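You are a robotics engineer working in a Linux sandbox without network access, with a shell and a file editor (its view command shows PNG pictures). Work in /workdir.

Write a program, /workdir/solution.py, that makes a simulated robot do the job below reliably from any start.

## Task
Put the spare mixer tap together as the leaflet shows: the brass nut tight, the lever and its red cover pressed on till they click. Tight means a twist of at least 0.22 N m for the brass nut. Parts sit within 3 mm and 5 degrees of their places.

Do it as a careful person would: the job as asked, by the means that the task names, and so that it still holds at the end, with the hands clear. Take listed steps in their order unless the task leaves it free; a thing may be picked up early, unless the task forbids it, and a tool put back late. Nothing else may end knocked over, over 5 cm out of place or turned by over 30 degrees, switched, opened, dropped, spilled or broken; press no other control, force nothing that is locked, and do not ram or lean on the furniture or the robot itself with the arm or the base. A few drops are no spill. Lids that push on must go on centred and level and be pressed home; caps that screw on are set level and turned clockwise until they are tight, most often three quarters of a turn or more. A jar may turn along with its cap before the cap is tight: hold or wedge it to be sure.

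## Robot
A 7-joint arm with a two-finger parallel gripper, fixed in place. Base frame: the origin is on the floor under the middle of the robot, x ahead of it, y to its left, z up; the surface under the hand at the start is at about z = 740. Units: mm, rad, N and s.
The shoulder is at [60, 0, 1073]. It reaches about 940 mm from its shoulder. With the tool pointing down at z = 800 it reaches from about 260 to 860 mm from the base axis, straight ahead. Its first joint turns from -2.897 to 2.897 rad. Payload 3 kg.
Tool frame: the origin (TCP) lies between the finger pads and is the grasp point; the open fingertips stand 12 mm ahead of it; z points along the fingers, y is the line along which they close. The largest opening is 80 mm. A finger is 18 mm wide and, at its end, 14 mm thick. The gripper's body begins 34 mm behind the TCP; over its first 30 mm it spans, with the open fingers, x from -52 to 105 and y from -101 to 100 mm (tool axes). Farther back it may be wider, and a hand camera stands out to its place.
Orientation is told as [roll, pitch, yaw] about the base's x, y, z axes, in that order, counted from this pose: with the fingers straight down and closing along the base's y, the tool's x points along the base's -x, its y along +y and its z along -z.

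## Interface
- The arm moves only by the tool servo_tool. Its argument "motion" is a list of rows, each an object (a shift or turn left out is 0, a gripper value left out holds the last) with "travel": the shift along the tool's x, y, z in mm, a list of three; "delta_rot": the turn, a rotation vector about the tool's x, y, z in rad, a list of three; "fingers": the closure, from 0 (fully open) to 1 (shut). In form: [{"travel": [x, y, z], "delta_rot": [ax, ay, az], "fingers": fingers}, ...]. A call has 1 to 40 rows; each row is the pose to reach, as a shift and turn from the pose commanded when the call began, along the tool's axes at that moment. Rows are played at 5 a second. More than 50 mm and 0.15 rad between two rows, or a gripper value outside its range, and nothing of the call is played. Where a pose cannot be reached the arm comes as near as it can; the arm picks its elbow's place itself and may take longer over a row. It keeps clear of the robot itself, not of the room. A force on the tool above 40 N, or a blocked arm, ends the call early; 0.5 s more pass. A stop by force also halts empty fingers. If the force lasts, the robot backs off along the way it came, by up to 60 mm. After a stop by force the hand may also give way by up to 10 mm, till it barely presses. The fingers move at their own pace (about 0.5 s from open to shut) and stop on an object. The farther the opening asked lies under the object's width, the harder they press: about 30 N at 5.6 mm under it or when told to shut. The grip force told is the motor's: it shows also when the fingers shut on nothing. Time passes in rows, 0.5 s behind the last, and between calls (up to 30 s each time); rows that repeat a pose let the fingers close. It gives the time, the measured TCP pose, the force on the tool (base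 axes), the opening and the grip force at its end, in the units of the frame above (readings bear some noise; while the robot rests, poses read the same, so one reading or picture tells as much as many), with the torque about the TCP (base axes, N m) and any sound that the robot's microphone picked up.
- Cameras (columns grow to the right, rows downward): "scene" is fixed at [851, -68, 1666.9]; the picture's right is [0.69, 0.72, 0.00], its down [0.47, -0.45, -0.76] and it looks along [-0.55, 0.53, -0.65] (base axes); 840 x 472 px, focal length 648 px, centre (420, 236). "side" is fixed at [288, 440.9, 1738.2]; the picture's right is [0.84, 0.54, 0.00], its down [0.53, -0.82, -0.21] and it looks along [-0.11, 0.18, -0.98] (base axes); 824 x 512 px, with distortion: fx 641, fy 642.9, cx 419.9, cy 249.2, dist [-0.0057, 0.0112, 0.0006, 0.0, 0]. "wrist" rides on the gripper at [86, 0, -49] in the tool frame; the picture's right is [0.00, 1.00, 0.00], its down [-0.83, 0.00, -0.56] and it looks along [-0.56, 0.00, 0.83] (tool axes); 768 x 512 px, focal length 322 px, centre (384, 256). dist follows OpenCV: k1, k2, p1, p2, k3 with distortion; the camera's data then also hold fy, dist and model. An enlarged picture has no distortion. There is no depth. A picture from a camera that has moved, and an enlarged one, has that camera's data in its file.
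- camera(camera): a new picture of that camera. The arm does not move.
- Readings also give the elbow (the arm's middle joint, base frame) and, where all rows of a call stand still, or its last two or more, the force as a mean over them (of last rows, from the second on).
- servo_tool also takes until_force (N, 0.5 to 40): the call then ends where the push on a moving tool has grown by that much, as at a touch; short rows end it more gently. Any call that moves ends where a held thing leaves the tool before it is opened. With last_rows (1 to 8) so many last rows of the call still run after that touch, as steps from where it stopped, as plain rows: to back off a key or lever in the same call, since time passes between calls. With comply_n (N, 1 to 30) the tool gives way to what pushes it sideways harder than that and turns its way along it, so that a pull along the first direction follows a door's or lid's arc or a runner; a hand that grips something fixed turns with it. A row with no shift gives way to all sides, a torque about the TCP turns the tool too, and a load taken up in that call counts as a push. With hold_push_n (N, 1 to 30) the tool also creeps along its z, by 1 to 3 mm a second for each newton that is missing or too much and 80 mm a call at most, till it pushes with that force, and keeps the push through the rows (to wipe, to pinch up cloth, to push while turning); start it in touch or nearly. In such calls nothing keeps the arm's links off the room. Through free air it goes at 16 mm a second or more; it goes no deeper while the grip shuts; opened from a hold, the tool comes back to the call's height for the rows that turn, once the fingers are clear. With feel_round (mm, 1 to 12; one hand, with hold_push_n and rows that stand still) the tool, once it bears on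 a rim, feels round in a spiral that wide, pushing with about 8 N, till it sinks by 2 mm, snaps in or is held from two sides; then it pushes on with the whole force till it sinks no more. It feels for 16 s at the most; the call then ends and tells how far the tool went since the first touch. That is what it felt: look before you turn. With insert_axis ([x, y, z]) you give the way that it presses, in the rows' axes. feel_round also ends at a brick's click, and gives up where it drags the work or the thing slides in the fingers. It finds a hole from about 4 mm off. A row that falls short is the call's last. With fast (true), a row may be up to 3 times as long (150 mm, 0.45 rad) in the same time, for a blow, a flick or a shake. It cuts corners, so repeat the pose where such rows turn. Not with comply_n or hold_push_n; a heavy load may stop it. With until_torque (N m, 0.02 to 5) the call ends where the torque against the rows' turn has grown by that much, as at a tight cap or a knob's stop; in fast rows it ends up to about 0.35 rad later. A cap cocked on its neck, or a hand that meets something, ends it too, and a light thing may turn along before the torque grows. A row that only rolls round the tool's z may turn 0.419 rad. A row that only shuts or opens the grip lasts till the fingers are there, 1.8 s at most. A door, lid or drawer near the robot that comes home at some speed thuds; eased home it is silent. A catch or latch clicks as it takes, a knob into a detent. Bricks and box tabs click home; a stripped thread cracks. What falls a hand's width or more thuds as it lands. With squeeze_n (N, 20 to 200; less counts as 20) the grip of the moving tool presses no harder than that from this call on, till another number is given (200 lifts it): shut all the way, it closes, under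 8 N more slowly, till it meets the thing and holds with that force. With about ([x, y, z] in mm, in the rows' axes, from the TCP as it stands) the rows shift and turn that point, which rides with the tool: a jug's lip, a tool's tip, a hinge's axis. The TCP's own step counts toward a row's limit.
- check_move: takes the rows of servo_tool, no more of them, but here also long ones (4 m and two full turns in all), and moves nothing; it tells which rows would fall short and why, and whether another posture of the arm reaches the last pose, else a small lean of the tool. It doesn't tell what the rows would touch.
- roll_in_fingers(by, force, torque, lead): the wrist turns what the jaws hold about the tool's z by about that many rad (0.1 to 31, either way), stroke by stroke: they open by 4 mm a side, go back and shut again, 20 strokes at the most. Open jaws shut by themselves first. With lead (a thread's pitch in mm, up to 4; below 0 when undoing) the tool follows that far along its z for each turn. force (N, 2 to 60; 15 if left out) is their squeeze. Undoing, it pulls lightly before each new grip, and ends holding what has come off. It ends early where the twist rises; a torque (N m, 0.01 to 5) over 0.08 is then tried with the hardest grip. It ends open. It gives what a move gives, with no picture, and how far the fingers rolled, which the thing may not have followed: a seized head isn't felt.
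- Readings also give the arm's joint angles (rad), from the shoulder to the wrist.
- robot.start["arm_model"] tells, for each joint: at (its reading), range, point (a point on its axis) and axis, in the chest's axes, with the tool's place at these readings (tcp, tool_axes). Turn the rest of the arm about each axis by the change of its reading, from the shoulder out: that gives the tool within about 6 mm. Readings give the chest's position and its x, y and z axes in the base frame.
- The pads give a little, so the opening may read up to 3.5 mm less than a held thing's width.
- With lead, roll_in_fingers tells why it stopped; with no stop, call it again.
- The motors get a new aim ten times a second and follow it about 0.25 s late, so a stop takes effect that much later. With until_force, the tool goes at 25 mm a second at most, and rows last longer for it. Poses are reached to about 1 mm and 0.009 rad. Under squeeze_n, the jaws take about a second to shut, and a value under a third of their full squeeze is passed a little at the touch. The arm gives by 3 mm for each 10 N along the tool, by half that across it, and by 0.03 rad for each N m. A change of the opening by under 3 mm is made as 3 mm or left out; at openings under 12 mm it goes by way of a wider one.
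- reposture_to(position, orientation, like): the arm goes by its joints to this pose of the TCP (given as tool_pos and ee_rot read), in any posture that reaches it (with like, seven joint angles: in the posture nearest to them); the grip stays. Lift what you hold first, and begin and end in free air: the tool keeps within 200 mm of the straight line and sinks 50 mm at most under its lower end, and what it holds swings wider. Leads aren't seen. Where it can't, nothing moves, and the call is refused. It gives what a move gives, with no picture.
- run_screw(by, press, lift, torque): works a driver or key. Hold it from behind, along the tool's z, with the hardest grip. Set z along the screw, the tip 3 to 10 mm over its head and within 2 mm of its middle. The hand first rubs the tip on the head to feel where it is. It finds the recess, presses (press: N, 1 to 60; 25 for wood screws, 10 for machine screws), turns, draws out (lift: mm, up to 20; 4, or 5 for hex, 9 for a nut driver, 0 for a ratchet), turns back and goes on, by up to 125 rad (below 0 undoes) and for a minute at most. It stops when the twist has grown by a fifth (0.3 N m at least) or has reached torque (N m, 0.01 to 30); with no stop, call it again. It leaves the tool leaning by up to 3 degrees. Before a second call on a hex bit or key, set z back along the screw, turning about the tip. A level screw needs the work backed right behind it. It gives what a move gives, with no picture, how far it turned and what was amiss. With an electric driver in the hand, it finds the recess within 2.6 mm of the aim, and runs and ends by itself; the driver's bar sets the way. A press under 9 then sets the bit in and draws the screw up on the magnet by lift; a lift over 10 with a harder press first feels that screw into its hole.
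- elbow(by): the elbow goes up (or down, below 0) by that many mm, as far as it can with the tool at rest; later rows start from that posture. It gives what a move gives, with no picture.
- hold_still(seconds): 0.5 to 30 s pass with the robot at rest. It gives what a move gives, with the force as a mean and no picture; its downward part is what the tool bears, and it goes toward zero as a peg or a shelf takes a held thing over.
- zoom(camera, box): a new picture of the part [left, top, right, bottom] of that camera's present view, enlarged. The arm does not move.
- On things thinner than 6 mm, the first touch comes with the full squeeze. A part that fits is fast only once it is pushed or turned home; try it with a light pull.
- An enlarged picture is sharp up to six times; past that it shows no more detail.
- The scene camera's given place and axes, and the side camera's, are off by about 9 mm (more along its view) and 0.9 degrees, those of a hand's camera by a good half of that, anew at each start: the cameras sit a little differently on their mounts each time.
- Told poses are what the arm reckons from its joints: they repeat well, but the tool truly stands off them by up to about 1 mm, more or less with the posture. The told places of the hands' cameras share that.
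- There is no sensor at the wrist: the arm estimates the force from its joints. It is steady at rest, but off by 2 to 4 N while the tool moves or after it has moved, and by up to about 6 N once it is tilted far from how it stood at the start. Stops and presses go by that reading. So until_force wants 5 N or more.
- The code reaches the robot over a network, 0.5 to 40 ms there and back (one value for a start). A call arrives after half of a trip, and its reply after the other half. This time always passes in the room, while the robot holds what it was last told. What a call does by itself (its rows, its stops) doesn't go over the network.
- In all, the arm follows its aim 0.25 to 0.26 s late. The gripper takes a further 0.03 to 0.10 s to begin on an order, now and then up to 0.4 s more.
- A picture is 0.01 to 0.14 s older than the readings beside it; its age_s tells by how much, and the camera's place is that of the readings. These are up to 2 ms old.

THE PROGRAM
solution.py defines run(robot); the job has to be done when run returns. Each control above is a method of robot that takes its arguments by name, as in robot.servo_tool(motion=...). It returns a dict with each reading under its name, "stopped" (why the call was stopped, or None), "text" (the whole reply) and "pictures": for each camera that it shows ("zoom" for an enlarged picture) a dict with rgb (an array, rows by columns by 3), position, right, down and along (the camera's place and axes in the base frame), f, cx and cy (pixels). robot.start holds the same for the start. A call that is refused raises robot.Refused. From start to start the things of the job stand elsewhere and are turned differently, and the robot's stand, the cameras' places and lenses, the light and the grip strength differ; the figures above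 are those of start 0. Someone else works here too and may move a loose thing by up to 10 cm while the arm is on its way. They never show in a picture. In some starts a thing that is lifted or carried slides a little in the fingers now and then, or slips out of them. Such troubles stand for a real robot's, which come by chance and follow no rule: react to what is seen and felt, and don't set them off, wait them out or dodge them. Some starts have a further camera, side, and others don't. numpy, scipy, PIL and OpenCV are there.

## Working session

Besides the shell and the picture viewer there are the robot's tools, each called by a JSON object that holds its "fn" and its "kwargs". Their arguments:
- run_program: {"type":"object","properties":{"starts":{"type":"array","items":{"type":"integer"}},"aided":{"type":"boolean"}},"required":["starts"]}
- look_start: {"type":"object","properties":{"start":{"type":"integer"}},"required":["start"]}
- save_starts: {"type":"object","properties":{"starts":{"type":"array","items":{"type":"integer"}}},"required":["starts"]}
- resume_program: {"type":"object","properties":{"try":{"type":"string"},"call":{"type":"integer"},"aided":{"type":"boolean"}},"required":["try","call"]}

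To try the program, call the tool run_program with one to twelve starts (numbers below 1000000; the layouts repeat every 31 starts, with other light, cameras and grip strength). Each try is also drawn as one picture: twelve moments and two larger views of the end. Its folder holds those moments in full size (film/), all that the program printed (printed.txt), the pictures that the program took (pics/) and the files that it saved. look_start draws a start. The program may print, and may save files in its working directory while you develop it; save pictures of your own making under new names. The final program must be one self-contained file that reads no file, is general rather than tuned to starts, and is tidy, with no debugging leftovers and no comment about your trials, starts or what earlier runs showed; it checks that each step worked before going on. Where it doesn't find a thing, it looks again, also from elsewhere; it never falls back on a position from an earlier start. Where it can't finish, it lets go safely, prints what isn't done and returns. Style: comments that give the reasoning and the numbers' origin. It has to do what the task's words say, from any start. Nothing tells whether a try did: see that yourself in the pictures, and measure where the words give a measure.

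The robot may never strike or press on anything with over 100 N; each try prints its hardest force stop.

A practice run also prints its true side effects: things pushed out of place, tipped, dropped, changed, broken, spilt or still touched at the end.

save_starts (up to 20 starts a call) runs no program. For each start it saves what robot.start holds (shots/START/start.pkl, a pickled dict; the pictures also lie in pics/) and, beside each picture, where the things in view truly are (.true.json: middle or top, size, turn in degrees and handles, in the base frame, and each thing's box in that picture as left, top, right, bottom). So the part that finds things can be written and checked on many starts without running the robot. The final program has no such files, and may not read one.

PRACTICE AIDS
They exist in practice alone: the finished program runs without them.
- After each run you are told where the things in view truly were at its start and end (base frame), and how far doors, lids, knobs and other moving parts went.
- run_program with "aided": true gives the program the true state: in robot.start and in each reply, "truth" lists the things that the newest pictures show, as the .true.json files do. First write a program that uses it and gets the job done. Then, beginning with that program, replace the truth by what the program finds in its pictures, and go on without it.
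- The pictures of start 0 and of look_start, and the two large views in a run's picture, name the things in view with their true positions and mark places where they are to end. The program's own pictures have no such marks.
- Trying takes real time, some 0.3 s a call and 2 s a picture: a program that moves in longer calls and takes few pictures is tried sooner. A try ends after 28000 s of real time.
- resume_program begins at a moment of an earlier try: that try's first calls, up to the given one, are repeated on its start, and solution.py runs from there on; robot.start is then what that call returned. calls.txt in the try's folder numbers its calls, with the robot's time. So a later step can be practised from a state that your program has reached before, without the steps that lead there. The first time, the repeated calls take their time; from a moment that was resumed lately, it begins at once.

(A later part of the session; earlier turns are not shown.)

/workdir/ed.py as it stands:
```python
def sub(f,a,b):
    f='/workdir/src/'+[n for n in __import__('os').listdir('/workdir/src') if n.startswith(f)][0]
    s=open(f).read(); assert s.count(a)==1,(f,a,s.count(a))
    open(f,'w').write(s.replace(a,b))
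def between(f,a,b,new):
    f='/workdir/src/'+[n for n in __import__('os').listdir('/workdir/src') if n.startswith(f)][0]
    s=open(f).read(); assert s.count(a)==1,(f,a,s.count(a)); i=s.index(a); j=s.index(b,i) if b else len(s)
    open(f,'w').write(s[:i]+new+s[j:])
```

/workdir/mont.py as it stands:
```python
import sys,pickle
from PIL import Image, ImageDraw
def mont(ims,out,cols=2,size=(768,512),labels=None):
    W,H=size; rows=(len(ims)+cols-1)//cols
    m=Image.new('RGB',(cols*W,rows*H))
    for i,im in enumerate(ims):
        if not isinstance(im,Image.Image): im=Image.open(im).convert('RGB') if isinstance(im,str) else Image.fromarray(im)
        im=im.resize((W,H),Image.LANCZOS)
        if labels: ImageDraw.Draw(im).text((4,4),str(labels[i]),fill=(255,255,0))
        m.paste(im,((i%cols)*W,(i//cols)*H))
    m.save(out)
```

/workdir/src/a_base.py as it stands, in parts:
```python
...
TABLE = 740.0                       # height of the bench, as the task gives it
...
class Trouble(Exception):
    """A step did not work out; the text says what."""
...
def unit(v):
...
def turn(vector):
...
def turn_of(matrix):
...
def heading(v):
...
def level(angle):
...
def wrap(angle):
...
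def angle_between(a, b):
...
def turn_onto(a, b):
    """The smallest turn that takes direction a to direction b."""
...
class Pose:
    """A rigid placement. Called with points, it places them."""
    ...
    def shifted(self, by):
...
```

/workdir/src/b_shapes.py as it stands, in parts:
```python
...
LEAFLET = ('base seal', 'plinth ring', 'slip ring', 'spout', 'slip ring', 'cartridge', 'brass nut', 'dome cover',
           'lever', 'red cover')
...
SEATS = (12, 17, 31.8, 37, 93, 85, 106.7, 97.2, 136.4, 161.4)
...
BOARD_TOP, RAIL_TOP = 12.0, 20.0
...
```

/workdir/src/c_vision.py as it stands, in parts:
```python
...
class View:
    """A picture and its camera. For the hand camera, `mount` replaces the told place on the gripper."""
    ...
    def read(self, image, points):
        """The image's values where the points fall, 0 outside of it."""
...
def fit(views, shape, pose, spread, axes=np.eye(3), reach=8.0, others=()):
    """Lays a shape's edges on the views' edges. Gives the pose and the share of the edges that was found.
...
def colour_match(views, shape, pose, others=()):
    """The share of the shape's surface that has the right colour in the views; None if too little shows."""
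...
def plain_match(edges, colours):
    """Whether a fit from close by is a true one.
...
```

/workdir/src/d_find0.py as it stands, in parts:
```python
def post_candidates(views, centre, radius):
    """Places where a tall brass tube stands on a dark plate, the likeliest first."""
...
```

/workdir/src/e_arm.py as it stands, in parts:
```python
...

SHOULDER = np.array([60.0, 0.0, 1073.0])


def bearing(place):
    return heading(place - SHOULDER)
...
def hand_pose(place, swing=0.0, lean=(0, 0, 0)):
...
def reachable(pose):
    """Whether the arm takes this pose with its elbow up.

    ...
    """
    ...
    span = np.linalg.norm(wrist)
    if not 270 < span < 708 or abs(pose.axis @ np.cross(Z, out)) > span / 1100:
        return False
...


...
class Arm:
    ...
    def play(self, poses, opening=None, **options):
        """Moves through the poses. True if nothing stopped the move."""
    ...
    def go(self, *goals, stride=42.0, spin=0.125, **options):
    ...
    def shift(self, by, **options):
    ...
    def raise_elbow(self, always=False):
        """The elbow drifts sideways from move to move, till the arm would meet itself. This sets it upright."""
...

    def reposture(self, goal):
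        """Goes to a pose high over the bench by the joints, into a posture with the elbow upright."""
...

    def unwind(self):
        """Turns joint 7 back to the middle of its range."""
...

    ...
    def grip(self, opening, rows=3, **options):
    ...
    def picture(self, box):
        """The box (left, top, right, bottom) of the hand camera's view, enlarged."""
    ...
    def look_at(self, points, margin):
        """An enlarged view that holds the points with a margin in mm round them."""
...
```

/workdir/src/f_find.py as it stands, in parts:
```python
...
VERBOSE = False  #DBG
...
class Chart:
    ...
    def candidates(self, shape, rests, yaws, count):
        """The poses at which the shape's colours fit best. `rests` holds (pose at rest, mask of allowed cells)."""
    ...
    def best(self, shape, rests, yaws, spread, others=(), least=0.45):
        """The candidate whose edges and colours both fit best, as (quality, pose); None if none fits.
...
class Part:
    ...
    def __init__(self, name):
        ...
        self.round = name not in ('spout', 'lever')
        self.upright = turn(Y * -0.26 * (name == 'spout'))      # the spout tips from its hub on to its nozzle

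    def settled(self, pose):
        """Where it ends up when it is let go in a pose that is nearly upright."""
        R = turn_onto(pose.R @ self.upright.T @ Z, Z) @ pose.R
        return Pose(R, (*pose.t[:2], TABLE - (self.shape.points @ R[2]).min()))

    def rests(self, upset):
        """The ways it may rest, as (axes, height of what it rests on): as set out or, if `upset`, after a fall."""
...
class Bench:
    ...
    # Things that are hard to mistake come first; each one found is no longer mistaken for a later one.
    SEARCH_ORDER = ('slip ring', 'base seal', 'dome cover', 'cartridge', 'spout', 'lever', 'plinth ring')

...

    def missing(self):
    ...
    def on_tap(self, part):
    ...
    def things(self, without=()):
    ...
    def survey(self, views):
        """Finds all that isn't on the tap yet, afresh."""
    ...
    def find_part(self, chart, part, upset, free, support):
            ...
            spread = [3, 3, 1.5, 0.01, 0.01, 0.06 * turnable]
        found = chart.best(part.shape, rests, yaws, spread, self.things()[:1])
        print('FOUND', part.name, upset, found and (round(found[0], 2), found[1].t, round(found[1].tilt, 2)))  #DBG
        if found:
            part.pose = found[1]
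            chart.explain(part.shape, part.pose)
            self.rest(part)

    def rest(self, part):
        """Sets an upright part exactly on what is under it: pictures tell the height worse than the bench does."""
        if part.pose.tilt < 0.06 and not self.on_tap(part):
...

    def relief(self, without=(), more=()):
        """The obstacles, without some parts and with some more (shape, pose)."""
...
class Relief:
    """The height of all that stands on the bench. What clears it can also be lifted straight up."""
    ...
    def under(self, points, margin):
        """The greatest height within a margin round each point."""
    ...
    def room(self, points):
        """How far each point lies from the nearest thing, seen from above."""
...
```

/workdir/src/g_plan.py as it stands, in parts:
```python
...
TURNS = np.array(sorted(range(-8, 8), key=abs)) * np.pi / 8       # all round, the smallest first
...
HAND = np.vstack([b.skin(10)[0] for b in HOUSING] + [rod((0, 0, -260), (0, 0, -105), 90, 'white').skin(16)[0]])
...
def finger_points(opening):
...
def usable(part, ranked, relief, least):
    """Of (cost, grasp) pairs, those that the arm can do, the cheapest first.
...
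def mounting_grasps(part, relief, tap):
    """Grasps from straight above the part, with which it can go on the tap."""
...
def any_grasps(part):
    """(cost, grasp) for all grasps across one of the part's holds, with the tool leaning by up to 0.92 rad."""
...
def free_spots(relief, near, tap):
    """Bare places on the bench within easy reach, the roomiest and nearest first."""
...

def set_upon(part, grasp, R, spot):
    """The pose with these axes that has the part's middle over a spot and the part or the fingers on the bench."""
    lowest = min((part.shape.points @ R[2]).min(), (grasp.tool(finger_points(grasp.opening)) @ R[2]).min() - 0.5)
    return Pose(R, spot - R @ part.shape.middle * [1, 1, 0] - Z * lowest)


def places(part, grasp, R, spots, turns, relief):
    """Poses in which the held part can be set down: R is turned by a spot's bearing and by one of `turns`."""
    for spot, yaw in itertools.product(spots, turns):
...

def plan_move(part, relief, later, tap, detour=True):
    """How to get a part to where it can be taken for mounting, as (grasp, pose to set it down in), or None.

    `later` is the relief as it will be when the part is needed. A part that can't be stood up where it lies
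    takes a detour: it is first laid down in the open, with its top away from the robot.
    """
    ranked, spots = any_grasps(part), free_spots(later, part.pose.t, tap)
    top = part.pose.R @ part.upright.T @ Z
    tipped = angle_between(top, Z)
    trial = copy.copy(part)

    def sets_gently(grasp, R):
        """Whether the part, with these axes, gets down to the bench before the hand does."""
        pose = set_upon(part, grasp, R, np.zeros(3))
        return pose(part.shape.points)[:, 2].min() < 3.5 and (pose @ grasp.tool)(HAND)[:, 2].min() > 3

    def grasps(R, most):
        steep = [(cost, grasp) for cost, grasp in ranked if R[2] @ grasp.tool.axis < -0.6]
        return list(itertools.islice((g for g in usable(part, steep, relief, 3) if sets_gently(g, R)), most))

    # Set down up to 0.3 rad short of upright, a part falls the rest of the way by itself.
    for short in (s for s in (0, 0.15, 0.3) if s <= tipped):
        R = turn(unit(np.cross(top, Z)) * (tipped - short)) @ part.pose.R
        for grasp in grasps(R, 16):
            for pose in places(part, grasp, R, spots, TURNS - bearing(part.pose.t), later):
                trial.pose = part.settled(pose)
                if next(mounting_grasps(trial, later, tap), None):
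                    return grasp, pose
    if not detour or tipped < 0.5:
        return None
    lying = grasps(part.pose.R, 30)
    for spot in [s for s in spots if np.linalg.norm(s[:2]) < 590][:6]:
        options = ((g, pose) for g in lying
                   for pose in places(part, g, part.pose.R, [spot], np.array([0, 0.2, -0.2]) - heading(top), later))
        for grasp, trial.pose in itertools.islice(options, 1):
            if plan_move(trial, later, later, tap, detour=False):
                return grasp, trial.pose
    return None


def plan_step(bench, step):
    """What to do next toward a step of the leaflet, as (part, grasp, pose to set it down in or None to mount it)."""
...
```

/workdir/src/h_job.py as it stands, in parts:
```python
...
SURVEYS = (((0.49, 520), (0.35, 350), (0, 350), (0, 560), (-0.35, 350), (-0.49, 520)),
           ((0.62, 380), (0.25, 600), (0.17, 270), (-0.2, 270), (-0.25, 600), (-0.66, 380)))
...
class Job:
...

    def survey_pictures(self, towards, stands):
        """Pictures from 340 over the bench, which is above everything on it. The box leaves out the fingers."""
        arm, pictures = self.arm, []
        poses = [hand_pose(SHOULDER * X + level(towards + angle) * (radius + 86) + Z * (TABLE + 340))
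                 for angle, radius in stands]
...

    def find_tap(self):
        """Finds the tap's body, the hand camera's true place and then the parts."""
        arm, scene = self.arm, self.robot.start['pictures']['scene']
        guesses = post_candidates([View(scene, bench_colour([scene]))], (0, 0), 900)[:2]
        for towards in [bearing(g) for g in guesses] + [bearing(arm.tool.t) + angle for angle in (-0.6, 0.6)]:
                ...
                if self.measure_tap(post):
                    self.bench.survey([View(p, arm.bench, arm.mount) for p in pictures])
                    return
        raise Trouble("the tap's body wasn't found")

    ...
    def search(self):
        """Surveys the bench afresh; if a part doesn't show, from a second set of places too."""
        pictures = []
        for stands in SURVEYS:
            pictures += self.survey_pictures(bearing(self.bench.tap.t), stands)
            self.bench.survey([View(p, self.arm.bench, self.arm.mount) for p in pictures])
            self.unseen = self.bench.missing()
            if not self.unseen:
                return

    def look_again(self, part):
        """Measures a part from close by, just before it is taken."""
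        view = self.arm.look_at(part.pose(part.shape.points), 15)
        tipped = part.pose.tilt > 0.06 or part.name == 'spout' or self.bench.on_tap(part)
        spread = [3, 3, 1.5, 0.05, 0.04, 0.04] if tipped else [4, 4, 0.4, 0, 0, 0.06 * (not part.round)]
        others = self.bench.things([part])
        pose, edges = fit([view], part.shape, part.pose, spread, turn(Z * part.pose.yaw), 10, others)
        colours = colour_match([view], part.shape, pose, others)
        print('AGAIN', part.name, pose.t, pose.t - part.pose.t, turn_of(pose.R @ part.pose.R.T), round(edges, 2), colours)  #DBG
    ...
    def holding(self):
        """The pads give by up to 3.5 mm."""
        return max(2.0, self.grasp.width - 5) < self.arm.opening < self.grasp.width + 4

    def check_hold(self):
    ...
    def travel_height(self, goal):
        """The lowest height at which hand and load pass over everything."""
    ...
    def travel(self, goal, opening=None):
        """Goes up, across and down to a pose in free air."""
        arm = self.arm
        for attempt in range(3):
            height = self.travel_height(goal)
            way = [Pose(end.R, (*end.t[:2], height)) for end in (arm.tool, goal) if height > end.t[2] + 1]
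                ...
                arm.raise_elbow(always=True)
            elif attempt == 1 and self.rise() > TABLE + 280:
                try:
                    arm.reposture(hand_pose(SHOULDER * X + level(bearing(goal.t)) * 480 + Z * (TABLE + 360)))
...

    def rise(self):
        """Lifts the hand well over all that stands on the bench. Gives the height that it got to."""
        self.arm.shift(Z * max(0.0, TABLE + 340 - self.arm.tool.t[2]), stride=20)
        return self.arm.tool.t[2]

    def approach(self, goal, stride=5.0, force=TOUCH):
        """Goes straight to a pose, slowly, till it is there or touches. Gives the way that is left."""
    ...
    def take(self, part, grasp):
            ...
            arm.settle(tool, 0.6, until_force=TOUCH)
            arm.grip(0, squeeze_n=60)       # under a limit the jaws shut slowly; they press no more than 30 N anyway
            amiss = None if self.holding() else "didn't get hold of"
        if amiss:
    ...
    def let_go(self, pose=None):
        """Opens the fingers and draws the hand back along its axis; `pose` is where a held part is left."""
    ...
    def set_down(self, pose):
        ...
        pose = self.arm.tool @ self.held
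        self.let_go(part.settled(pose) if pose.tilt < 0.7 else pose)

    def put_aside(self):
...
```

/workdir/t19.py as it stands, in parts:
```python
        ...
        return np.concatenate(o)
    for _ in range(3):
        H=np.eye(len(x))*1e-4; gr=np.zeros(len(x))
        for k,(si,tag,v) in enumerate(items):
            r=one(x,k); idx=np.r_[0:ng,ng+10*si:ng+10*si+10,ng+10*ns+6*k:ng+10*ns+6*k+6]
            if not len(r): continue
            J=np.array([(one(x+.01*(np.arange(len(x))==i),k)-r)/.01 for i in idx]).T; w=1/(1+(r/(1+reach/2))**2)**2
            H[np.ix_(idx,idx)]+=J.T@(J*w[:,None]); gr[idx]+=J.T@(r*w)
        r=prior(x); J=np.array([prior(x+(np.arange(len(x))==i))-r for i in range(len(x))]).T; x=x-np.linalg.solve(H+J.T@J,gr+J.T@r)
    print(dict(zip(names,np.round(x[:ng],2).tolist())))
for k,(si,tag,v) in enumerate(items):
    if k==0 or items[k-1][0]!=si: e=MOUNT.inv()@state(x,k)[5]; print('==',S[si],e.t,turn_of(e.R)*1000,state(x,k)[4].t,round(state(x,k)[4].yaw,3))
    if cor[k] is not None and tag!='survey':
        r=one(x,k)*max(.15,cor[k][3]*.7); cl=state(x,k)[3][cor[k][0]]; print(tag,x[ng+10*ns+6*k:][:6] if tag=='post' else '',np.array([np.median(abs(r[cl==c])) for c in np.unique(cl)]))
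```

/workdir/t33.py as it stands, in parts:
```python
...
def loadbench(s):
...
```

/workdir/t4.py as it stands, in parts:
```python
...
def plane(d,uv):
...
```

```bash
cd /workdir; cp -r src bak/src_d; cat > /tmp/p.py <<'E'
import sys; sys.path.insert(0,'/workdir')
from ed import *
sub('e',"""SHOULDER = np.array([60.0, 0.0, 1073.0])
""","""SHOULDER = np.array([60.0, 0.0, 1073.0])
MAST = np.array([-164.0, 170.0, 0.0])       # the camera mast on the robot's own stand, measured with the hand camera
LEFTMOST = 2.06                             # the bearing at which the forearm comes up against the mast
""")
sub('e',"""    if not 270 < span < 708 or abs(pose.axis @ np.cross(Z, out)) > span / 1100:""",
"""    if not 270 < span < 708 or abs(pose.axis @ np.cross(Z, out)) > span / 1100 or heading(out) > LEFTMOST:""")
between('e',"    def reposture(self, goal):","    def unwind(self):",'''    def leave_mast(self):
        """A forearm that is behind the mast can't swing past it. The hand goes round it on the shoulder's side.

        The hand is 107 wide from its axis and the mast 22; a height of 1210 clears the shoulder.
        """
        elbow = np.array(self.reply['elbow'])
        if bearing(self.tool.t) > 1.5 and np.cross(level(heading(self.tool.t - elbow)), MAST - elbow)[2] < 70:
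            self.go(hand_pose(MAST - X * 165 + Z * 1180))
            self.play([Pose(self.tool.R, MAST + level(angle) * 165 + Z * 1210) for angle in np.arange(3.2, 6.3, 0.2)])
            self.go(hand_pose(SHOULDER * X + level(1.2) * 450 + Z * 1120))

''')
between('h',"        for attempt in range(3):\n            height = self.travel_height(goal)","    def rise(self):",'''        for _ in range(3):
            height = self.travel_height(goal)
            way = [Pose(end.R, (*end.t[:2], height)) for end in (arm.tool, goal) if height > end.t[2] + 1]
            arm.go(*way, goal, stride=42 if self.part is None else 30, opening=opening)
            self.check_hold()
            if arm.stopped:
                raise Trouble('the hand met something on its way')
            there = np.linalg.norm(goal.t - arm.tool.t) < 8 and np.linalg.norm(turn_of(goal.R @ arm.tool.R.T)) < 0.04
            arm.raise_elbow(always=not there)
            if there:
                return
        raise Trouble("the arm doesn't get to where it has to")

''')
between('h',"    def rise(self):","    def approach(self","")
sub('h',"""            self.rise()
""","""            self.arm.shift(Z * max(0.0, TABLE + 340 - self.arm.tool.t[2]), stride=20)
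""")
sub('h',"""        poses = [hand_pose(SHOULDER * X + level(towards + angle) * (radius + 86) + Z * (TABLE + 340))""",
"""        poses = [hand_pose(SHOULDER * X + level(min(towards + angle, LEFTMOST)) * (radius + 86) + Z * (TABLE + 340))""")
sub('h',"""        guesses = post_candidates([View(scene""","""        arm.leave_mast()
        guesses = post_candidates([View(scene""")
sub('h',"""        return max(2.0, self.grasp.width - 5) < self.arm.opening < self.grasp.width + 4
""","""        squeezing = self.arm.reply['gripper_force'] > 10
        return squeezing and max(2.0, self.grasp.width - 5) < self.arm.opening < self.grasp.width + 4
""")
sub('h',"""            arm.grip(0, squeeze_n=60)       # under a limit the jaws shut slowly; they press no more than 30 N anyway
""","""            for _ in range(2):
                if arm.stopped or arm.force[2] > 4:     # fingertips that rest on something would scrape as they shut
                    arm.shift(Z * 1.5)
                arm.grip(0, squeeze_n=60)       # under a limit the jaws shut slowly
                if not arm.stopped:
                    break
""")
E
python /tmp/p.py; grep -ho 'w[0-9.]*/[0-9.]*' runs/01[135]*/printed.txt | awk -F/ '{print int($2/2)*2}' | sort -n | uniq -c; cat t36.py; cat h.py
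```

```text
   1798 0
      1 4
      1 8
      2 20
     10 22
      4 24
     23 26
    491 28
    315 30
    182 32
     62 34
      1 36
      7 38
    307 40
     83 42
     82 44
__name__='x'; exec(open('t33.py').read())
for s in map(int,sys.argv[1:]):
    B=loadbench(s); print('==',s,flush=True)
    for step in range(10):
        for k in range(6):
            t0=time.time()
            try: p,g,pose=plan_step(B,step)
            except Stuck as e:
                print('  ',step,'FAIL',e,'%.1fs'%(time.time()-t0)); p=next(p for p in B.parts if p.name==LEAFLET[step] and not p.fitted); p.fitted=True; p.pose=B.tap.shifted(Z*SEATS[step]); break
            rel=B.relief([p]); m=max(m for m in (3,8,18) if hand_clears(rel,p.pose@g.tool,g,m))
            if pose is None:
                if m<18 or g.opening-g.width<10: print('  ',step,p.name,'direct m%d'%m,show(B,p,g),'%.1fs'%(time.time()-t0))
                p.fitted=True; p.pose=B.tap.shifted(Z*SEATS[step]); break
            print('  ',step,p.name,'move m%d'%m,show(B,p,g),'part',g.tool.t.round(),'w',g.width,'->',show(B,p,g,pose),'tilt %.2f'%pose.tilt,'%.1fs'%(time.time()-t0),flush=True)
            p.pose=pose if pose.tilt>.8 else p.settled(pose)
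import pickle,time,glob,json,sys,os
from mont import mont
for _f in sorted(glob.glob('/workdir/src/[a-k]_*.py')): exec(compile(open(_f).read(),_f,'exec'))
np.set_printoptions(suppress=True,precision=2,linewidth=200)
def load(run): return pickle.load(open(glob.glob(f'/workdir/runs/{run}'.rstrip('/')+('' if run.endswith('/') else '*')+'/log.pkl')[0],'rb'))
def dots(im,uv,col=(0,255,0),r=12):
    for p in uv:
        if np.all(abs(p)<5000): cv2.circle(im,(int(round(p[0]*16)),int(round(p[1]*16))),r,col,-1,cv2.LINE_AA,4)
def overlay(view,items,im=None,gain=1):
    im=np.clip(view.rgb.astype(float)*gain,0,255).astype(np.uint8) if im is None else im
    for k,(shape,pose) in enumerate(items):
        c=gather(view,shape,pose,1.5,[it for j,it in enumerate(items) if j!=k])
        if len(c.points):
            m=c.matched(.45); uv=view.project(c.points); dots(im,uv[m>.4],(0,255,0)); dots(im,uv[m<=.4],(255,0,0))
    return im
def mount_from_dev(he):
    he=np.array(he,float); return MOUNT@Pose(turn(he[3:]).T,he[:3])
TN={'screw cover':'red cover','swivel spout':'spout','spare tap lever':'lever','tap cartridge':'cartridge'}
exec(open('/workdir/exp/spy.py').read())
def calls(run): return pickle.load(open(glob.glob(f'/workdir/runs/{run}'.rstrip('/')+('' if run.endswith('/') else '*')+'/log.pkl')[0],'rb'))
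def pics(C): 
    out={}; w=80
    for n,(name,k,r) in enumerate(C):
        w=r.get('gripper_width',w)
        if name in('zoom','camera'): out[n]=dict(list(_unpack(r)['pictures'].values())[0],w=w,truth=r.get('truth'))
    return out
def dataset():
    D=pickle.load(open('/workdir/data.pkl','rb')); cal=pickle.load(open('/workdir/cal.pkl','rb'))
    for s,d in D.items():
        R,t,p,y,b=cal[s]; d['mount']=Pose(R,t); d['tap']=standing(p,y); d['bench']=b
        d['views']=[View(pic,b,d['mount']) for pic in d['survey']]; d['pviews']=[View(pic,b,d['mount']) for pic in d['post']]
    del D[5]
    return D
```

```bash
cd /workdir; grep -n -B1 -A1 -E 'w[0-9.]+/(4|5|8|9)\.[0-9] ' runs/01[135]*/printed.txt | cut -c1-250; cat t33.py; cat exp/xlib.py | head -60; grep -n FOUND runs/015_start45/printed.txt | tail -8; tail -c 1500 runs/015_start45/printed.txt | head -c 200
```

```text
runs/011_start0/printed.txt-553-      miss [-0.2 -1.4 -6.2] [-3.41 -1.17 -1.98]
runs/011_start0/printed.txt:554:  [281] t666.5 4  [229.9 617.5 880.1] [-0.012 0.005 1.312] F[2.9 2.3 2.1] T[0.06 0.58 -0.09] w21.8/9.2 stopped in row 2: the force on the tool passed its limit at 40 N (the readings are from after the stop); the comman
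runs/011_start0/printed.txt-555-      miss [ -0.57   0.27 -42.79] [ -7.96 -10.28  11.09]
--
runs/011_start0/printed.txt-613-      miss [  0.   -1.2 -12.7] [-8.45  3.26 -1.01]
runs/011_start0/printed.txt:614:  [312] t716.1 4  [230.2 616.0 879.3] [0.001 0.014 1.312] F[-0.7 0.6 5.6] T[-0.01 0.4 -0.07] w35.4/4.5 stopped in row 2: the force on the tool passed its limit at 40 N (the readings are from after the stop); the comman
runs/011_start0/printed.txt-615-      miss [ -0.41  -1.21 -43.43] [-13.25   4.62  11.05]
exec(open('h.py').read())
def loadbench(s):
    o=pickle.load(open(f'/tmp/bench{s}.pkl','rb')); F=[(globals()[n],Pose(R,t)) for n,R,t in o['fixed']]
    B=Bench(F[0][1]); B.fixed=[F[0]]+[(sh,Pose(p.R,(*p.t[:2],TABLE))) for sh,p in F[1:]]; B.leaflets=o['leaflets']; B.clutter=o['clutter']
    for p,q in zip(B.parts,o['parts']): p.pose=Pose(*q); B.rest(p)
    return B
def show(B,p,g,pose=None):
    t=(pose or p.pose)@g.tool; return 'at%s sw%.1f lean%.2f op%.0f'%(B.tap.inv()(t.t).round(),swing_of(t),angle_between(t.axis,-Z),g.opening-g.width)
if __name__=='__main__':
  for s in map(int,sys.argv[1:]):
    B=loadbench(s); print('==',s)
    for p in B.parts:
        t0=time.time(); rel=B.relief([p]); g=next(mounting_grasps(p,rel,B.tap),None)
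        if g: 
            if g.opening-g.width<10 or not p.round: print('  ',p.name,'direct',show(B,p,g),'%.1fs'%(time.time()-t0))
            continue
        for k in range(3):
            m=plan_move(p,rel,rel,B.tap)
            if not m: print('  ',p.name,'NO PLAN',B.tap.inv()(p.pose.t).round(),np.linalg.norm(p.pose.t[:2]).round(),'%.1fs'%(time.time()-t0)); break
            print('  ',p.name,'move',show(B,p,m[0]),'part',m[0].tool.t.round(),m[0].tool.R[:,1],'->',show(B,p,*m),'tilt %.2f'%m[1].tilt,'%.1fs'%(time.time()-t0))
            p.pose=m[1] if m[1].tilt>.8 else p.settled(m[1])
            if next(mounting_grasps(p,rel,B.tap),None): break
import numpy as np, cv2, pickle, time
from scipy.spatial.transform import Rotation as Rot
R0=np.diag([-1.,1,-1])
def rpy(r): return Rot.from_euler('xyz',r).as_matrix()@R0
def down(yaw,pitch=0,roll=0): return rpy([roll,pitch,yaw])
class X:
    def __init__(s,robot):
        s.r=robot; s.log=[]; s.n=0; s.take(robot.start)
    def take(s,r):
        s.last=r
        if 'tool_pos' in r:
            s.p=np.array(r['tool_pos'],float); s.R=rpy(r['ee_rot']); s.q=r['joint angles']
        return r
    def rows(s,p,R,step=40,rstep=0.13,hold=1,fingers=None):
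        d=s.R.T@(np.array(p,float)-s.p); w=Rot.from_matrix(s.R.T@R).as_rotvec()
        n=int(max(1,np.ceil(np.linalg.norm(d)/step),np.ceil(np.linalg.norm(w)/rstep)))
        rows=[dict(travel=(d*k/n).tolist(),delta_rot=(w*k/n).tolist()) for k in list(range(1,n+1))+[n]*hold]
        if fingers is not None:
            for x in rows: x['fingers']=fingers
        return rows
    def go(s,p,R=None,step=40,rstep=0.13,hold=1,fingers=None,**k):
        R=s.R if R is None else R
        r=s.take(s.r.servo_tool(motion=s.rows(p,R,step,rstep,hold,fingers),**k))
        print('go',np.round(p,1),'->',r['tool_pos'],r['ee_rot'],'F',r['wrist_force'],'T',r['wrist_torque'],'w',r['gripper_width'],r['gripper_force'],'stop',r['stopped'],'q',r['joint angles'],list(r.get('pictures',{})),[l for l in r['text'].split('\n') if 'sound' in l or 'heard' in l])
        return r
    def grip(s,f,n=3,**k):
        r=s.take(s.r.servo_tool(motion=[dict(fingers=f)]*n,**k))
        print('grip',f,r['gripper_width'],r['gripper_force'],r['wrist_force'],r['stopped']);return r
    def pic(s,box=None,cam='wrist',tag=''):
        r=s.r.camera(camera=cam) if box is None else s.r.zoom(camera=cam,box=[int(b) for b in box])
        pic=r['pictures'][cam if box is None else 'zoom']
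        d=dict(pic); d.update(tag=tag,p=s.p.copy(),R=s.R.copy(),truth=r.get('truth'),cam=cam,w=s.last.get('gripper_width'))
        s.log.append(d); return d
    def campose(s):
        c=np.array([86,0,-49.]); A=np.array([[0,1,0],[-.8264,0,-.563],[-.563,0,.8264]])
        return s.p+s.R@c, A@s.R.T
    def zoomat(s,P,rad,tag=''):
        c,A=s.campose(); v=A@(np.array(P)-c); u=384+322*v[0]/v[2]; w=256+322*v[1]/v[2]
        h=max(322*rad/v[2],43); h=min(h,255)
        u=np.clip(u,1.5*h,768-1.5*h); w=np.clip(w,h,512-h)
        return s.pic([u-1.5*h,w-h,u+1.5*h,w+h],tag=tag)
    def lookat(s,P,yaw,dist,pitch=0,off=0):
        R=down(yaw,pitch); a=R@np.array([-np.sin(.598+off),0,np.cos(.598+off)])
        s.go(np.array(P)-a*dist-R@np.array([86,0,-49.]),R,hold=2)
    def save(s): pickle.dump(s.log,open('log.pkl','wb'))
38:FOUND spout False (np.float64(1.08), array([628.33, 191.46, 762.62]), 0.36)
39:FOUND lever False (np.float64(1.15), array([ 869.92, -230.55,  740.16]), 0.0)
40:FOUND plinth ring False (np.float64(1.26), array([ 732.24, -125.99,  740.31]), 0.0)
41:FOUND brass nut False (np.float64(1.15), array([ 695.16, -290.12,  739.21]), 0.0)
42:FOUND red cover False (np.float64(1.1), array([ 512.48, -118.78,  740.06]), 0.0)
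472:FOUND lever False None
473:FOUND red cover False (np.float64(1.12), array([ 512.23, -118.76,  740.22]), 0.0)
474:FOUND lever True (np.float64(1.25), array([ 427.96, -457.76,  770.86]), 3.08)
8 8  [609.0 255.8 1079.9] [0.002 -0.002 0.435] F[-0.6 -1.6 0.7] T[0.25 -0.25 0.11] w80.0/0.1 
      miss [ 0.03 -0.11 -0.29] [ 2.66 -0.97 -2.96]
  [255] pic
FOUND lever False None
FOUND red cover Fals
```

View /workdir/runs/015_start45/film.png

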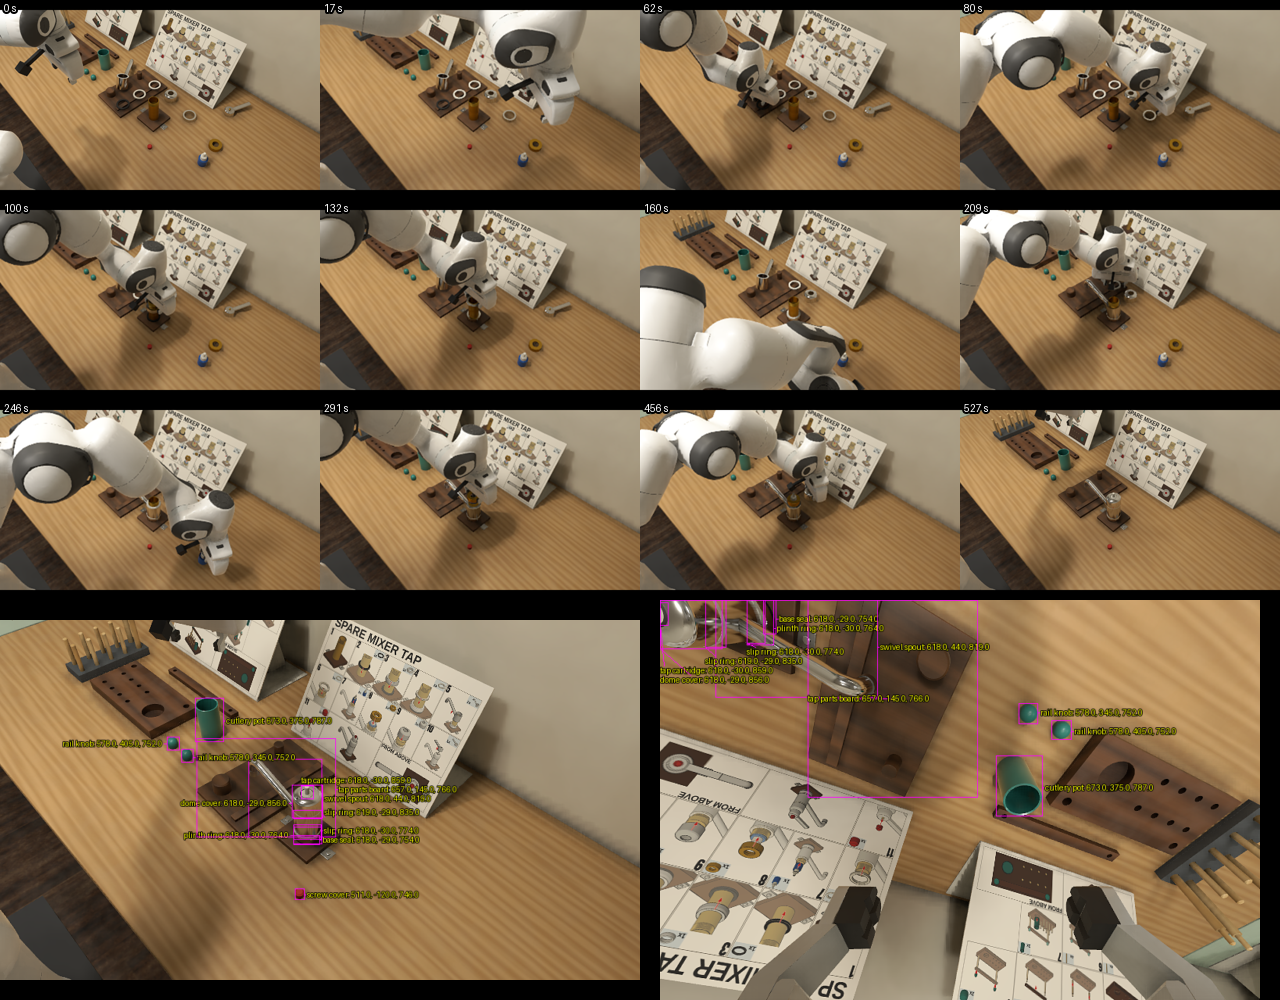

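```bash
cd /workdir; cat > /tmp/p.py <<'E'
import sys; sys.path.insert(0,'/workdir')
from ed import *
between('g',"def set_upon(part, grasp, R, spot):","def places(",'''def set_upon(part, grasp, R, spot):
    """The pose with these axes that has the part's middle over a spot, as low as part, fingers and hand allow."""
    lowest = min((points @ R[2]).min() - gap for points, gap in (
        (part.shape.points, 0), (grasp.tool(finger_points(grasp.opening)), 0.5), (grasp.tool(HAND), 7)))
    return Pose(R, spot - R @ part.shape.middle * [1, 1, 0] - Z * lowest)


''')
between('g',"def plan_move(","def plan_step(",'''def plan_move(part, relief, later, tap, detour=True):
    """A move that gets a part nearer to being fit for mounting, as (grasp, pose to set it down in), or None.

    `later` is the relief as it will be when the part is needed. So near the bench the hand can tilt a part by
    some 1.4 rad, so one that lies upside down is first laid on its side. A part that can't be turned over where
    it lies takes a detour: it is carried into the open and laid so that the hand can lean in the arm's plane.
    """
    ranked, spots = any_grasps(part), free_spots(later, part.pose.t, tap)
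    top, tipped = part.top(part.pose), part.tipped(part.pose)
    trial = copy.copy(part)

    def options(axes, fall, most):
        """Usable grasps, each with the part's axes(grasp) when it is let go at most `fall` over the bench."""
        def gentle(grasp):
            return set_upon(part, grasp, axes(grasp), np.zeros(3))(part.shape.points)[:, 2].min() < fall

        steep = [(cost + 0.02 * np.ptp(part.shape.points[::9] @ axes(g)[2]), g)
                 for cost, g in ranked if axes(g)[2] @ g.tool.axis < -0.6]
        return [(g, axes(g)) for g in itertools.islice(filter(gentle, usable(part, steep, relief, 3)), most)]

    def ways(axes, fall):
        return ((grasp, pose) for grasp, R in options(axes, fall, 16)
                for pose in places(part, grasp, R, spots, TURNS - bearing(part.pose.t), later))

    if tipped > 2.1:
        for angle in (1.6, 1.45, 1.3, 1.15):
            for way in ways(lambda g: turn(unit(np.cross(Z, part.pose.R @ g.tool.axis)) * angle) @ part.pose.R, 12):
                return way
    # Set down short of upright, but well short of toppling, a part falls the rest of the way by itself.
    for short in np.arange(0, min(tipped, 0.7 * part.topples) + 0.001, 0.15) if tipped <= 2.1 else []:
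        R = turn(unit(np.cross(top, Z)) * (tipped - short)) @ part.pose.R
        for grasp, pose in ways(lambda g: R, 3.5):
            trial.pose = part.settled(pose)
            if next(mounting_grasps(trial, later, tap), None):
                return grasp, pose
    if not detour or tipped < 0.5:
        return None
    lying = options(lambda g: part.pose.R, 3.5, 30)
    outward = np.array([0, 0.2, -0.2]) - heading(top if tipped <= 2.1 else part.pose.R[:, 1])
    for spot in [s for s in spots if np.linalg.norm(s[:2]) < 590][:6]:
        laid = ((g, pose) for g, R in lying for pose in places(part, g, R, [spot], outward, later))
        for grasp, trial.pose in itertools.islice(laid, 1):
            if plan_move(trial, later, later, tap, detour=False):
                return grasp, trial.pose
    return None


''')
sub('f','''        self.upright = turn(Y * -0.26 * (name == 'spout'))      # the spout tips from its hub on to its nozzle

    def settled(self, pose):
        """Where it ends up when it is let go in a pose that is nearly upright."""
        R = turn_onto(pose.R @ self.upright.T @ Z, Z) @ pose.R
''','''        self.lost = False       # once it has gone missing, it may lie any way up
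        foot = self.shape.points[self.shape.points[:, 2] < 0.5]
        self.topples = np.arctan2(foot[:, 1].max(), self.shape.middle[2])       # the tilt past which it falls over

    def top(self, pose):
        """Its direction that points up when it stands. The spout tips from its hub on to its nozzle."""
        return pose.R @ turn(Y * 0.26 * (self.name == 'spout')) @ Z

    def tipped(self, pose):
        return angle_between(self.top(pose), Z)

    def settled(self, pose):
        """Where it ends up when it is let go in a pose that is nearly upright."""
        R = turn_onto(self.top(pose), Z) @ pose.R
''')
sub('f','''        found = chart.best(part.shape, rests, yaws, spread, self.things()[:1])
''','''        found = chart.best(part.shape, rests, yaws, spread, self.things()[:1])
        if not found and upset:         # it may lean on something; a closer look will tell
            found = next(iter(chart.candidates(part.shape, rests, yaws, 1)), None)
            part.lost = True
''')
sub('f','''    def rest(self, part):
''','''    def tell_way_up(self, part, views):
        """From afar the ways that a part may lie look alike. This tries them all on enlarged views."""
        middle, others, found = part.pose(part.shape.middle), self.things([part]), []
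        floor = Relief(np.vstack([pose(shape.points) for shape, pose in self.fixed])).under(middle, 6)
        floor = floor if floor < TABLE + RAIL_TOP + 1 else TABLE
        guesses = [part.pose]
        for R in [R for upset in (False, True) for R, height in part.rests(upset) if height == 0]:
            rolls = part.round and abs(R[2, 2]) < 0.5
            for yaw in np.arange(16) * np.pi / 8 if rolls else [part.pose.yaw]:
                axes = turn(Z * yaw) @ R
                lowest = (part.shape.points[part.shape.points[:, 0] > -30] @ axes[2]).min()
                guesses.append(Pose(axes, (*(middle - axes @ part.shape.middle)[:2], floor - lowest)))
        for guess in guesses:
            pose, edges = fit(views, part.shape, guess, [4, 4, 2.5, 0.13, 0.13, 0.15], np.eye(3), 10, others)
            colours = colour_match(views, part.shape, pose, others)
            if plain_match(edges, colours):
                found.append((edges, pose))
            if VERBOSE: print('   way', round(guess.tilt, 2), pose.t, round(pose.tilt, 2), round(edges, 2), colours)  #DBG
        print('WAYS', part.name, [(round(e, 2), round(p.tilt, 2), p(part.shape.middle).round().tolist()) for e, p in sorted(found, key=lambda f: -f[0])[:5]])  #DBG
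        part.pose = max(found, key=lambda f: f[0])[1] if found else None
        if found:
            self.rest(part)

    def rest(self, part):
''')
between('h',"    def survey_pictures(self, towards, stands):","    def find_tap(self):",'''    def overlook(self, towards, radius):
        """Stands the camera 340 over the bench, which is above everything on it, looking away from the shoulder."""
        self.travel(hand_pose(SHOULDER * X + level(min(towards, LEFTMOST)) * (radius + 86) + Z * (TABLE + 340)), 80)

    def survey_pictures(self, towards, stands):
        pictures = []
        for angle, radius in stands[::1 if wrap(bearing(self.arm.tool.t) - towards) > 0 else -1]:
            self.overlook(towards + angle, radius)
            pictures.append(self.arm.picture((106, 0, 661, 370)))       # the box leaves out the fingers
        return pictures

    def examine(self, part):
        """Tells from two sides how a part lies that may have fallen."""
        middle, views = part.pose(part.shape.middle), []
        radius = np.clip(np.linalg.norm((middle - SHOULDER)[:2]) - 170, 270, 600)
        for side in (-130, 130):
            self.overlook(bearing(middle) + side / radius, radius)
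            views.append(self.arm.look_at(part.pose(part.shape.points), 25))
        self.bench.tell_way_up(part, views)

''')
sub('h','''        pictures = []
        for stands in SURVEYS:
            pictures += self.survey_pictures(bearing(self.bench.tap.t), stands)
            self.bench.survey([View(p, self.arm.bench, self.arm.mount) for p in pictures])
            self.unseen = self.bench.missing()
            if not self.unseen:
                return
''','''        pictures = []
        for part in self.bench.parts:
            part.lost |= part.pose is None
        for stands in SURVEYS:
            pictures += self.survey_pictures(bearing(self.bench.tap.t), stands)
            self.take_stock(pictures)
            self.unseen = self.bench.missing()
            if not self.unseen:
                return

    def take_stock(self, pictures):
        self.bench.survey([View(p, self.arm.bench, self.arm.mount) for p in pictures])
        for part in self.bench.parts:
            if part.lost and part.pose is not None and not self.bench.on_tap(part):
                self.examine(part)
''')
sub('h','''                    self.bench.survey([View(p, arm.bench, arm.mount) for p in pictures])
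                    return
''','''                    return self.take_stock(pictures)
''')
sub('h','''        self.let_go(part.settled(pose) if pose.tilt < 0.7 else pose)
''','''        # Unless it stands, or is the spout laid on its side, it may roll or topple and has to be looked for again.
        lies_still = part.name == 'spout' and abs(pose.tilt - np.pi / 2) < 0.25
        self.let_go(part.settled(pose) if part.tipped(pose) < 0.35 else pose if lies_still else None)
''')
E
python /tmp/p.py; grep -n upright src/*.py | cut -c1-150; ls /tmp/bench*.pkl
cat > t41.py <<'E'
__name__='x'; exec(open('t33.py').read())
rng=np.random.default_rng(int(sys.argv[1]))
for s in map(int,sys.argv[2:]):
  for name in ('lever','red cover','cartridge','brass nut','dome cover','plinth ring'):
    for roll in (np.pi,np.pi/2):
        if name=='cartridge' and roll>2: continue
        B=loadbench(s); step=LEAFLET.index(name)
        for k in range(step):
            p=B.parts[k]; p.fitted=True; p.pose=B.tap.shifted(Z*SEATS[k])
        p=B.parts[step]; rel=B.relief([p])
        for _ in range(100):
            spot=p.pose.t*[1,1,0]+rng.normal(size=3)*[60,60,0]+Z*TABLE
            R=turn(Z*rng.uniform(0,6.28))@turn(Y*(-0.06 if roll>2 else -0.13)*(name=='lever'))@turn(X*roll)
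            pose=Pose(R,spot-Z*(p.shape.points@R[2]).min())
            if rel.room(pose(p.shape.points)).min()>5: break
        p.pose=pose; out=f'{s} {name} roll {roll:.1f} r{np.linalg.norm(spot[:2]):.0f} room{rel.room(pose(p.shape.points)).min():.0f}:'; t0=time.time()
        for k in range(6):
            try: q,g,pose=plan_step(B,step)
            except Stuck as e: out+=' FAIL'; break
            if pose is None: out+=' ok'; break
            out+=f' [{q.name if q is not p else ""} w{g.width:.0f} lean{angle_between((q.pose@g.tool).axis,-Z):.2f}>{angle_between((pose@g.tool).axis,-Z):.2f} tilt{pose.tilt:.2f} h{pose(q.shape.points)[:,2].min()-TABLE:.0f}]'
            if q.tipped(pose)<q.topples: q.pose=q.settled(pose)
            elif abs(q.tipped(pose)-q.tipped(q.pose))<.05: q.pose=pose
            else:
                a=unit(pose.axis*[1,1,0]); R=turn_onto(pose.axis,a)@pose.R
                if name=='lever': R=turn_onto(R[:,0],unit(R[:,0]*[1,1,0]))@R
                q.pose=Pose(R,(*pose.t[:2],TABLE-(q.shape.points@R[2]).min()))
        print(out,'%.0fs'%(time.time()-t0),flush=True)
E
export OMP_NUM_THREADS=1; (timeout 500 python t41.py 0 0 > /tmp/a.txt 2>&1 &  timeout 500 python t41.py 1 3 > /tmp/b.txt 2>&1; wait); cat /tmp/a.txt /tmp/b.txt
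```

```text
src/e_arm.py:16:    upright = turn_onto(pose.axis, -Z) @ pose.R
src/e_arm.py:17:    return wrap(heading(-upright[:, 0]) - bearing(pose.t) - 0.785) + 0.785
src/e_arm.py:122:        """The elbow drifts sideways from move to move, till the arm would meet itself. This sets it upright."""
src/f_find.py:148:        """Where it ends up when it is let go in a pose that is nearly upright."""
src/f_find.py:289:        """Sets an upright part exactly on what is under it: pictures tell the height worse than the bench does."""
src/g_plan.py:78:    """The tool pose that has the part upright over the tap, with its bottom at a height."""
src/g_plan.py:188:    # Set down short of upright, but well short of toppling, a part falls the rest of the way by itself.
src/h_job.py:276:        """The tool pose that has the held part upright over the post, its bottom at this height."""
/tmp/bench0.pkl
/tmp/bench1.pkl
/tmp/bench10.pkl
/tmp/bench11.pkl
/tmp/bench12.pkl
/tmp/bench13.pkl
/tmp/bench14.pkl
/tmp/bench15.pkl
/tmp/bench2.pkl
/tmp/bench3.pkl
/tmp/bench4.pkl
/tmp/bench6.pkl
/tmp/bench7.pkl
/tmp/bench8.pkl
/tmp/bench9.pkl
0 lever roll 3.1 r860 room28: [ w43 lean0.38>0.92 tilt1.83 h1] [ w43 lean0.41>0.73 tilt0.45 h3] ok 5s
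0 lever roll 1.6 r778 room18: [ w43 lean0.26>0.26 tilt1.57 h0] [ w43 lean0.39>0.73 tilt0.45 h1] ok 12s
0 red cover roll 3.1 r654 room20: [ w18 lean0.39>0.76 tilt1.99 h6] FAIL 7s
0 red cover roll 1.6 r755 room44: FAIL 0s
0 cartridge roll 1.6 r868 room96: [ w23 lean0.39>0.88 tilt0.30 h0] ok 1s
0 brass nut roll 3.1 r530 room46: [ w50 lean0.39>0.91 tilt1.84 h0] [ w50 lean0.39>0.88 tilt0.30 h3] ok 3s
0 brass nut roll 1.6 r554 room24: [ w50 lean0.37>0.37 tilt1.57 h0] [ w50 lean0.52>0.90 tilt0.15 h3] ok 4s
0 dome cover roll 3.1 r735 room21: [ w57 lean0.52>0.93 tilt1.69 h0] [ w57 lean0.52>0.90 tilt0.15 h1] ok 2s
0 dome cover roll 1.6 r752 room29: [ w57 lean0.39>0.58 tilt0.60 h2] ok 2s
0 plinth ring roll 3.1 r850 room50: [spout w55 lean0.05>0.13 tilt0.26 h0] [ w58 lean0.39>0.91 tilt1.84 h0] [ w58 lean0.39>0.88 tilt0.30 h3] ok 3s
0 plinth ring roll 1.6 r752 room44: [spout w55 lean0.05>0.13 tilt0.26 h0] [ w58 lean0.47>0.89 tilt0.30 h3] ok 2s
3 lever roll 3.1 r562 room95: [ w43 lean0.76>0.84 tilt1.51 h12] [ w43 lean0.41>0.73 tilt0.45 h3] ok 4s
3 lever roll 1.6 r603 room114: [ w43 lean0.41>0.73 tilt0.45 h2] ok 3s
3 red cover roll 3.1 r588 room6: [ w18 lean0.39>0.76 tilt1.99 h6] FAIL 7s
3 red cover roll 1.6 r536 room72: FAIL 4s
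3 cartridge roll 1.6 r442 room32: [ w23 lean0.00>0.00 tilt1.57 h0] [ w23 lean0.39>0.88 tilt0.30 h0] ok 4s
3 brass nut roll 3.1 r659 room65: [ w50 lean0.39>0.91 tilt1.84 h0] [ w50 lean0.39>0.88 tilt0.30 h3] ok 5s
3 brass nut roll 1.6 r657 room50: [ w50 lean0.13>0.84 tilt0.60 h0] ok 1s
3 dome cover roll 3.1 r511 room24: [ w57 lean0.52>0.93 tilt1.69 h0] [ w57 lean0.26>0.86 tilt0.45 h0] ok 3s
3 dome cover roll 1.6 r453 room32: [ w57 lean0.13>0.84 tilt0.60 h0] ok 0s
3 plinth ring roll 3.1 r741 room45: [ w58 lean0.39>0.91 tilt1.84 h0] [ w58 lean0.39>0.88 tilt0.30 h3] ok 3s
3 plinth ring roll 1.6 r758 room80: [ w58 lean0.26>0.86 tilt0.45 h0] ok 1s
```

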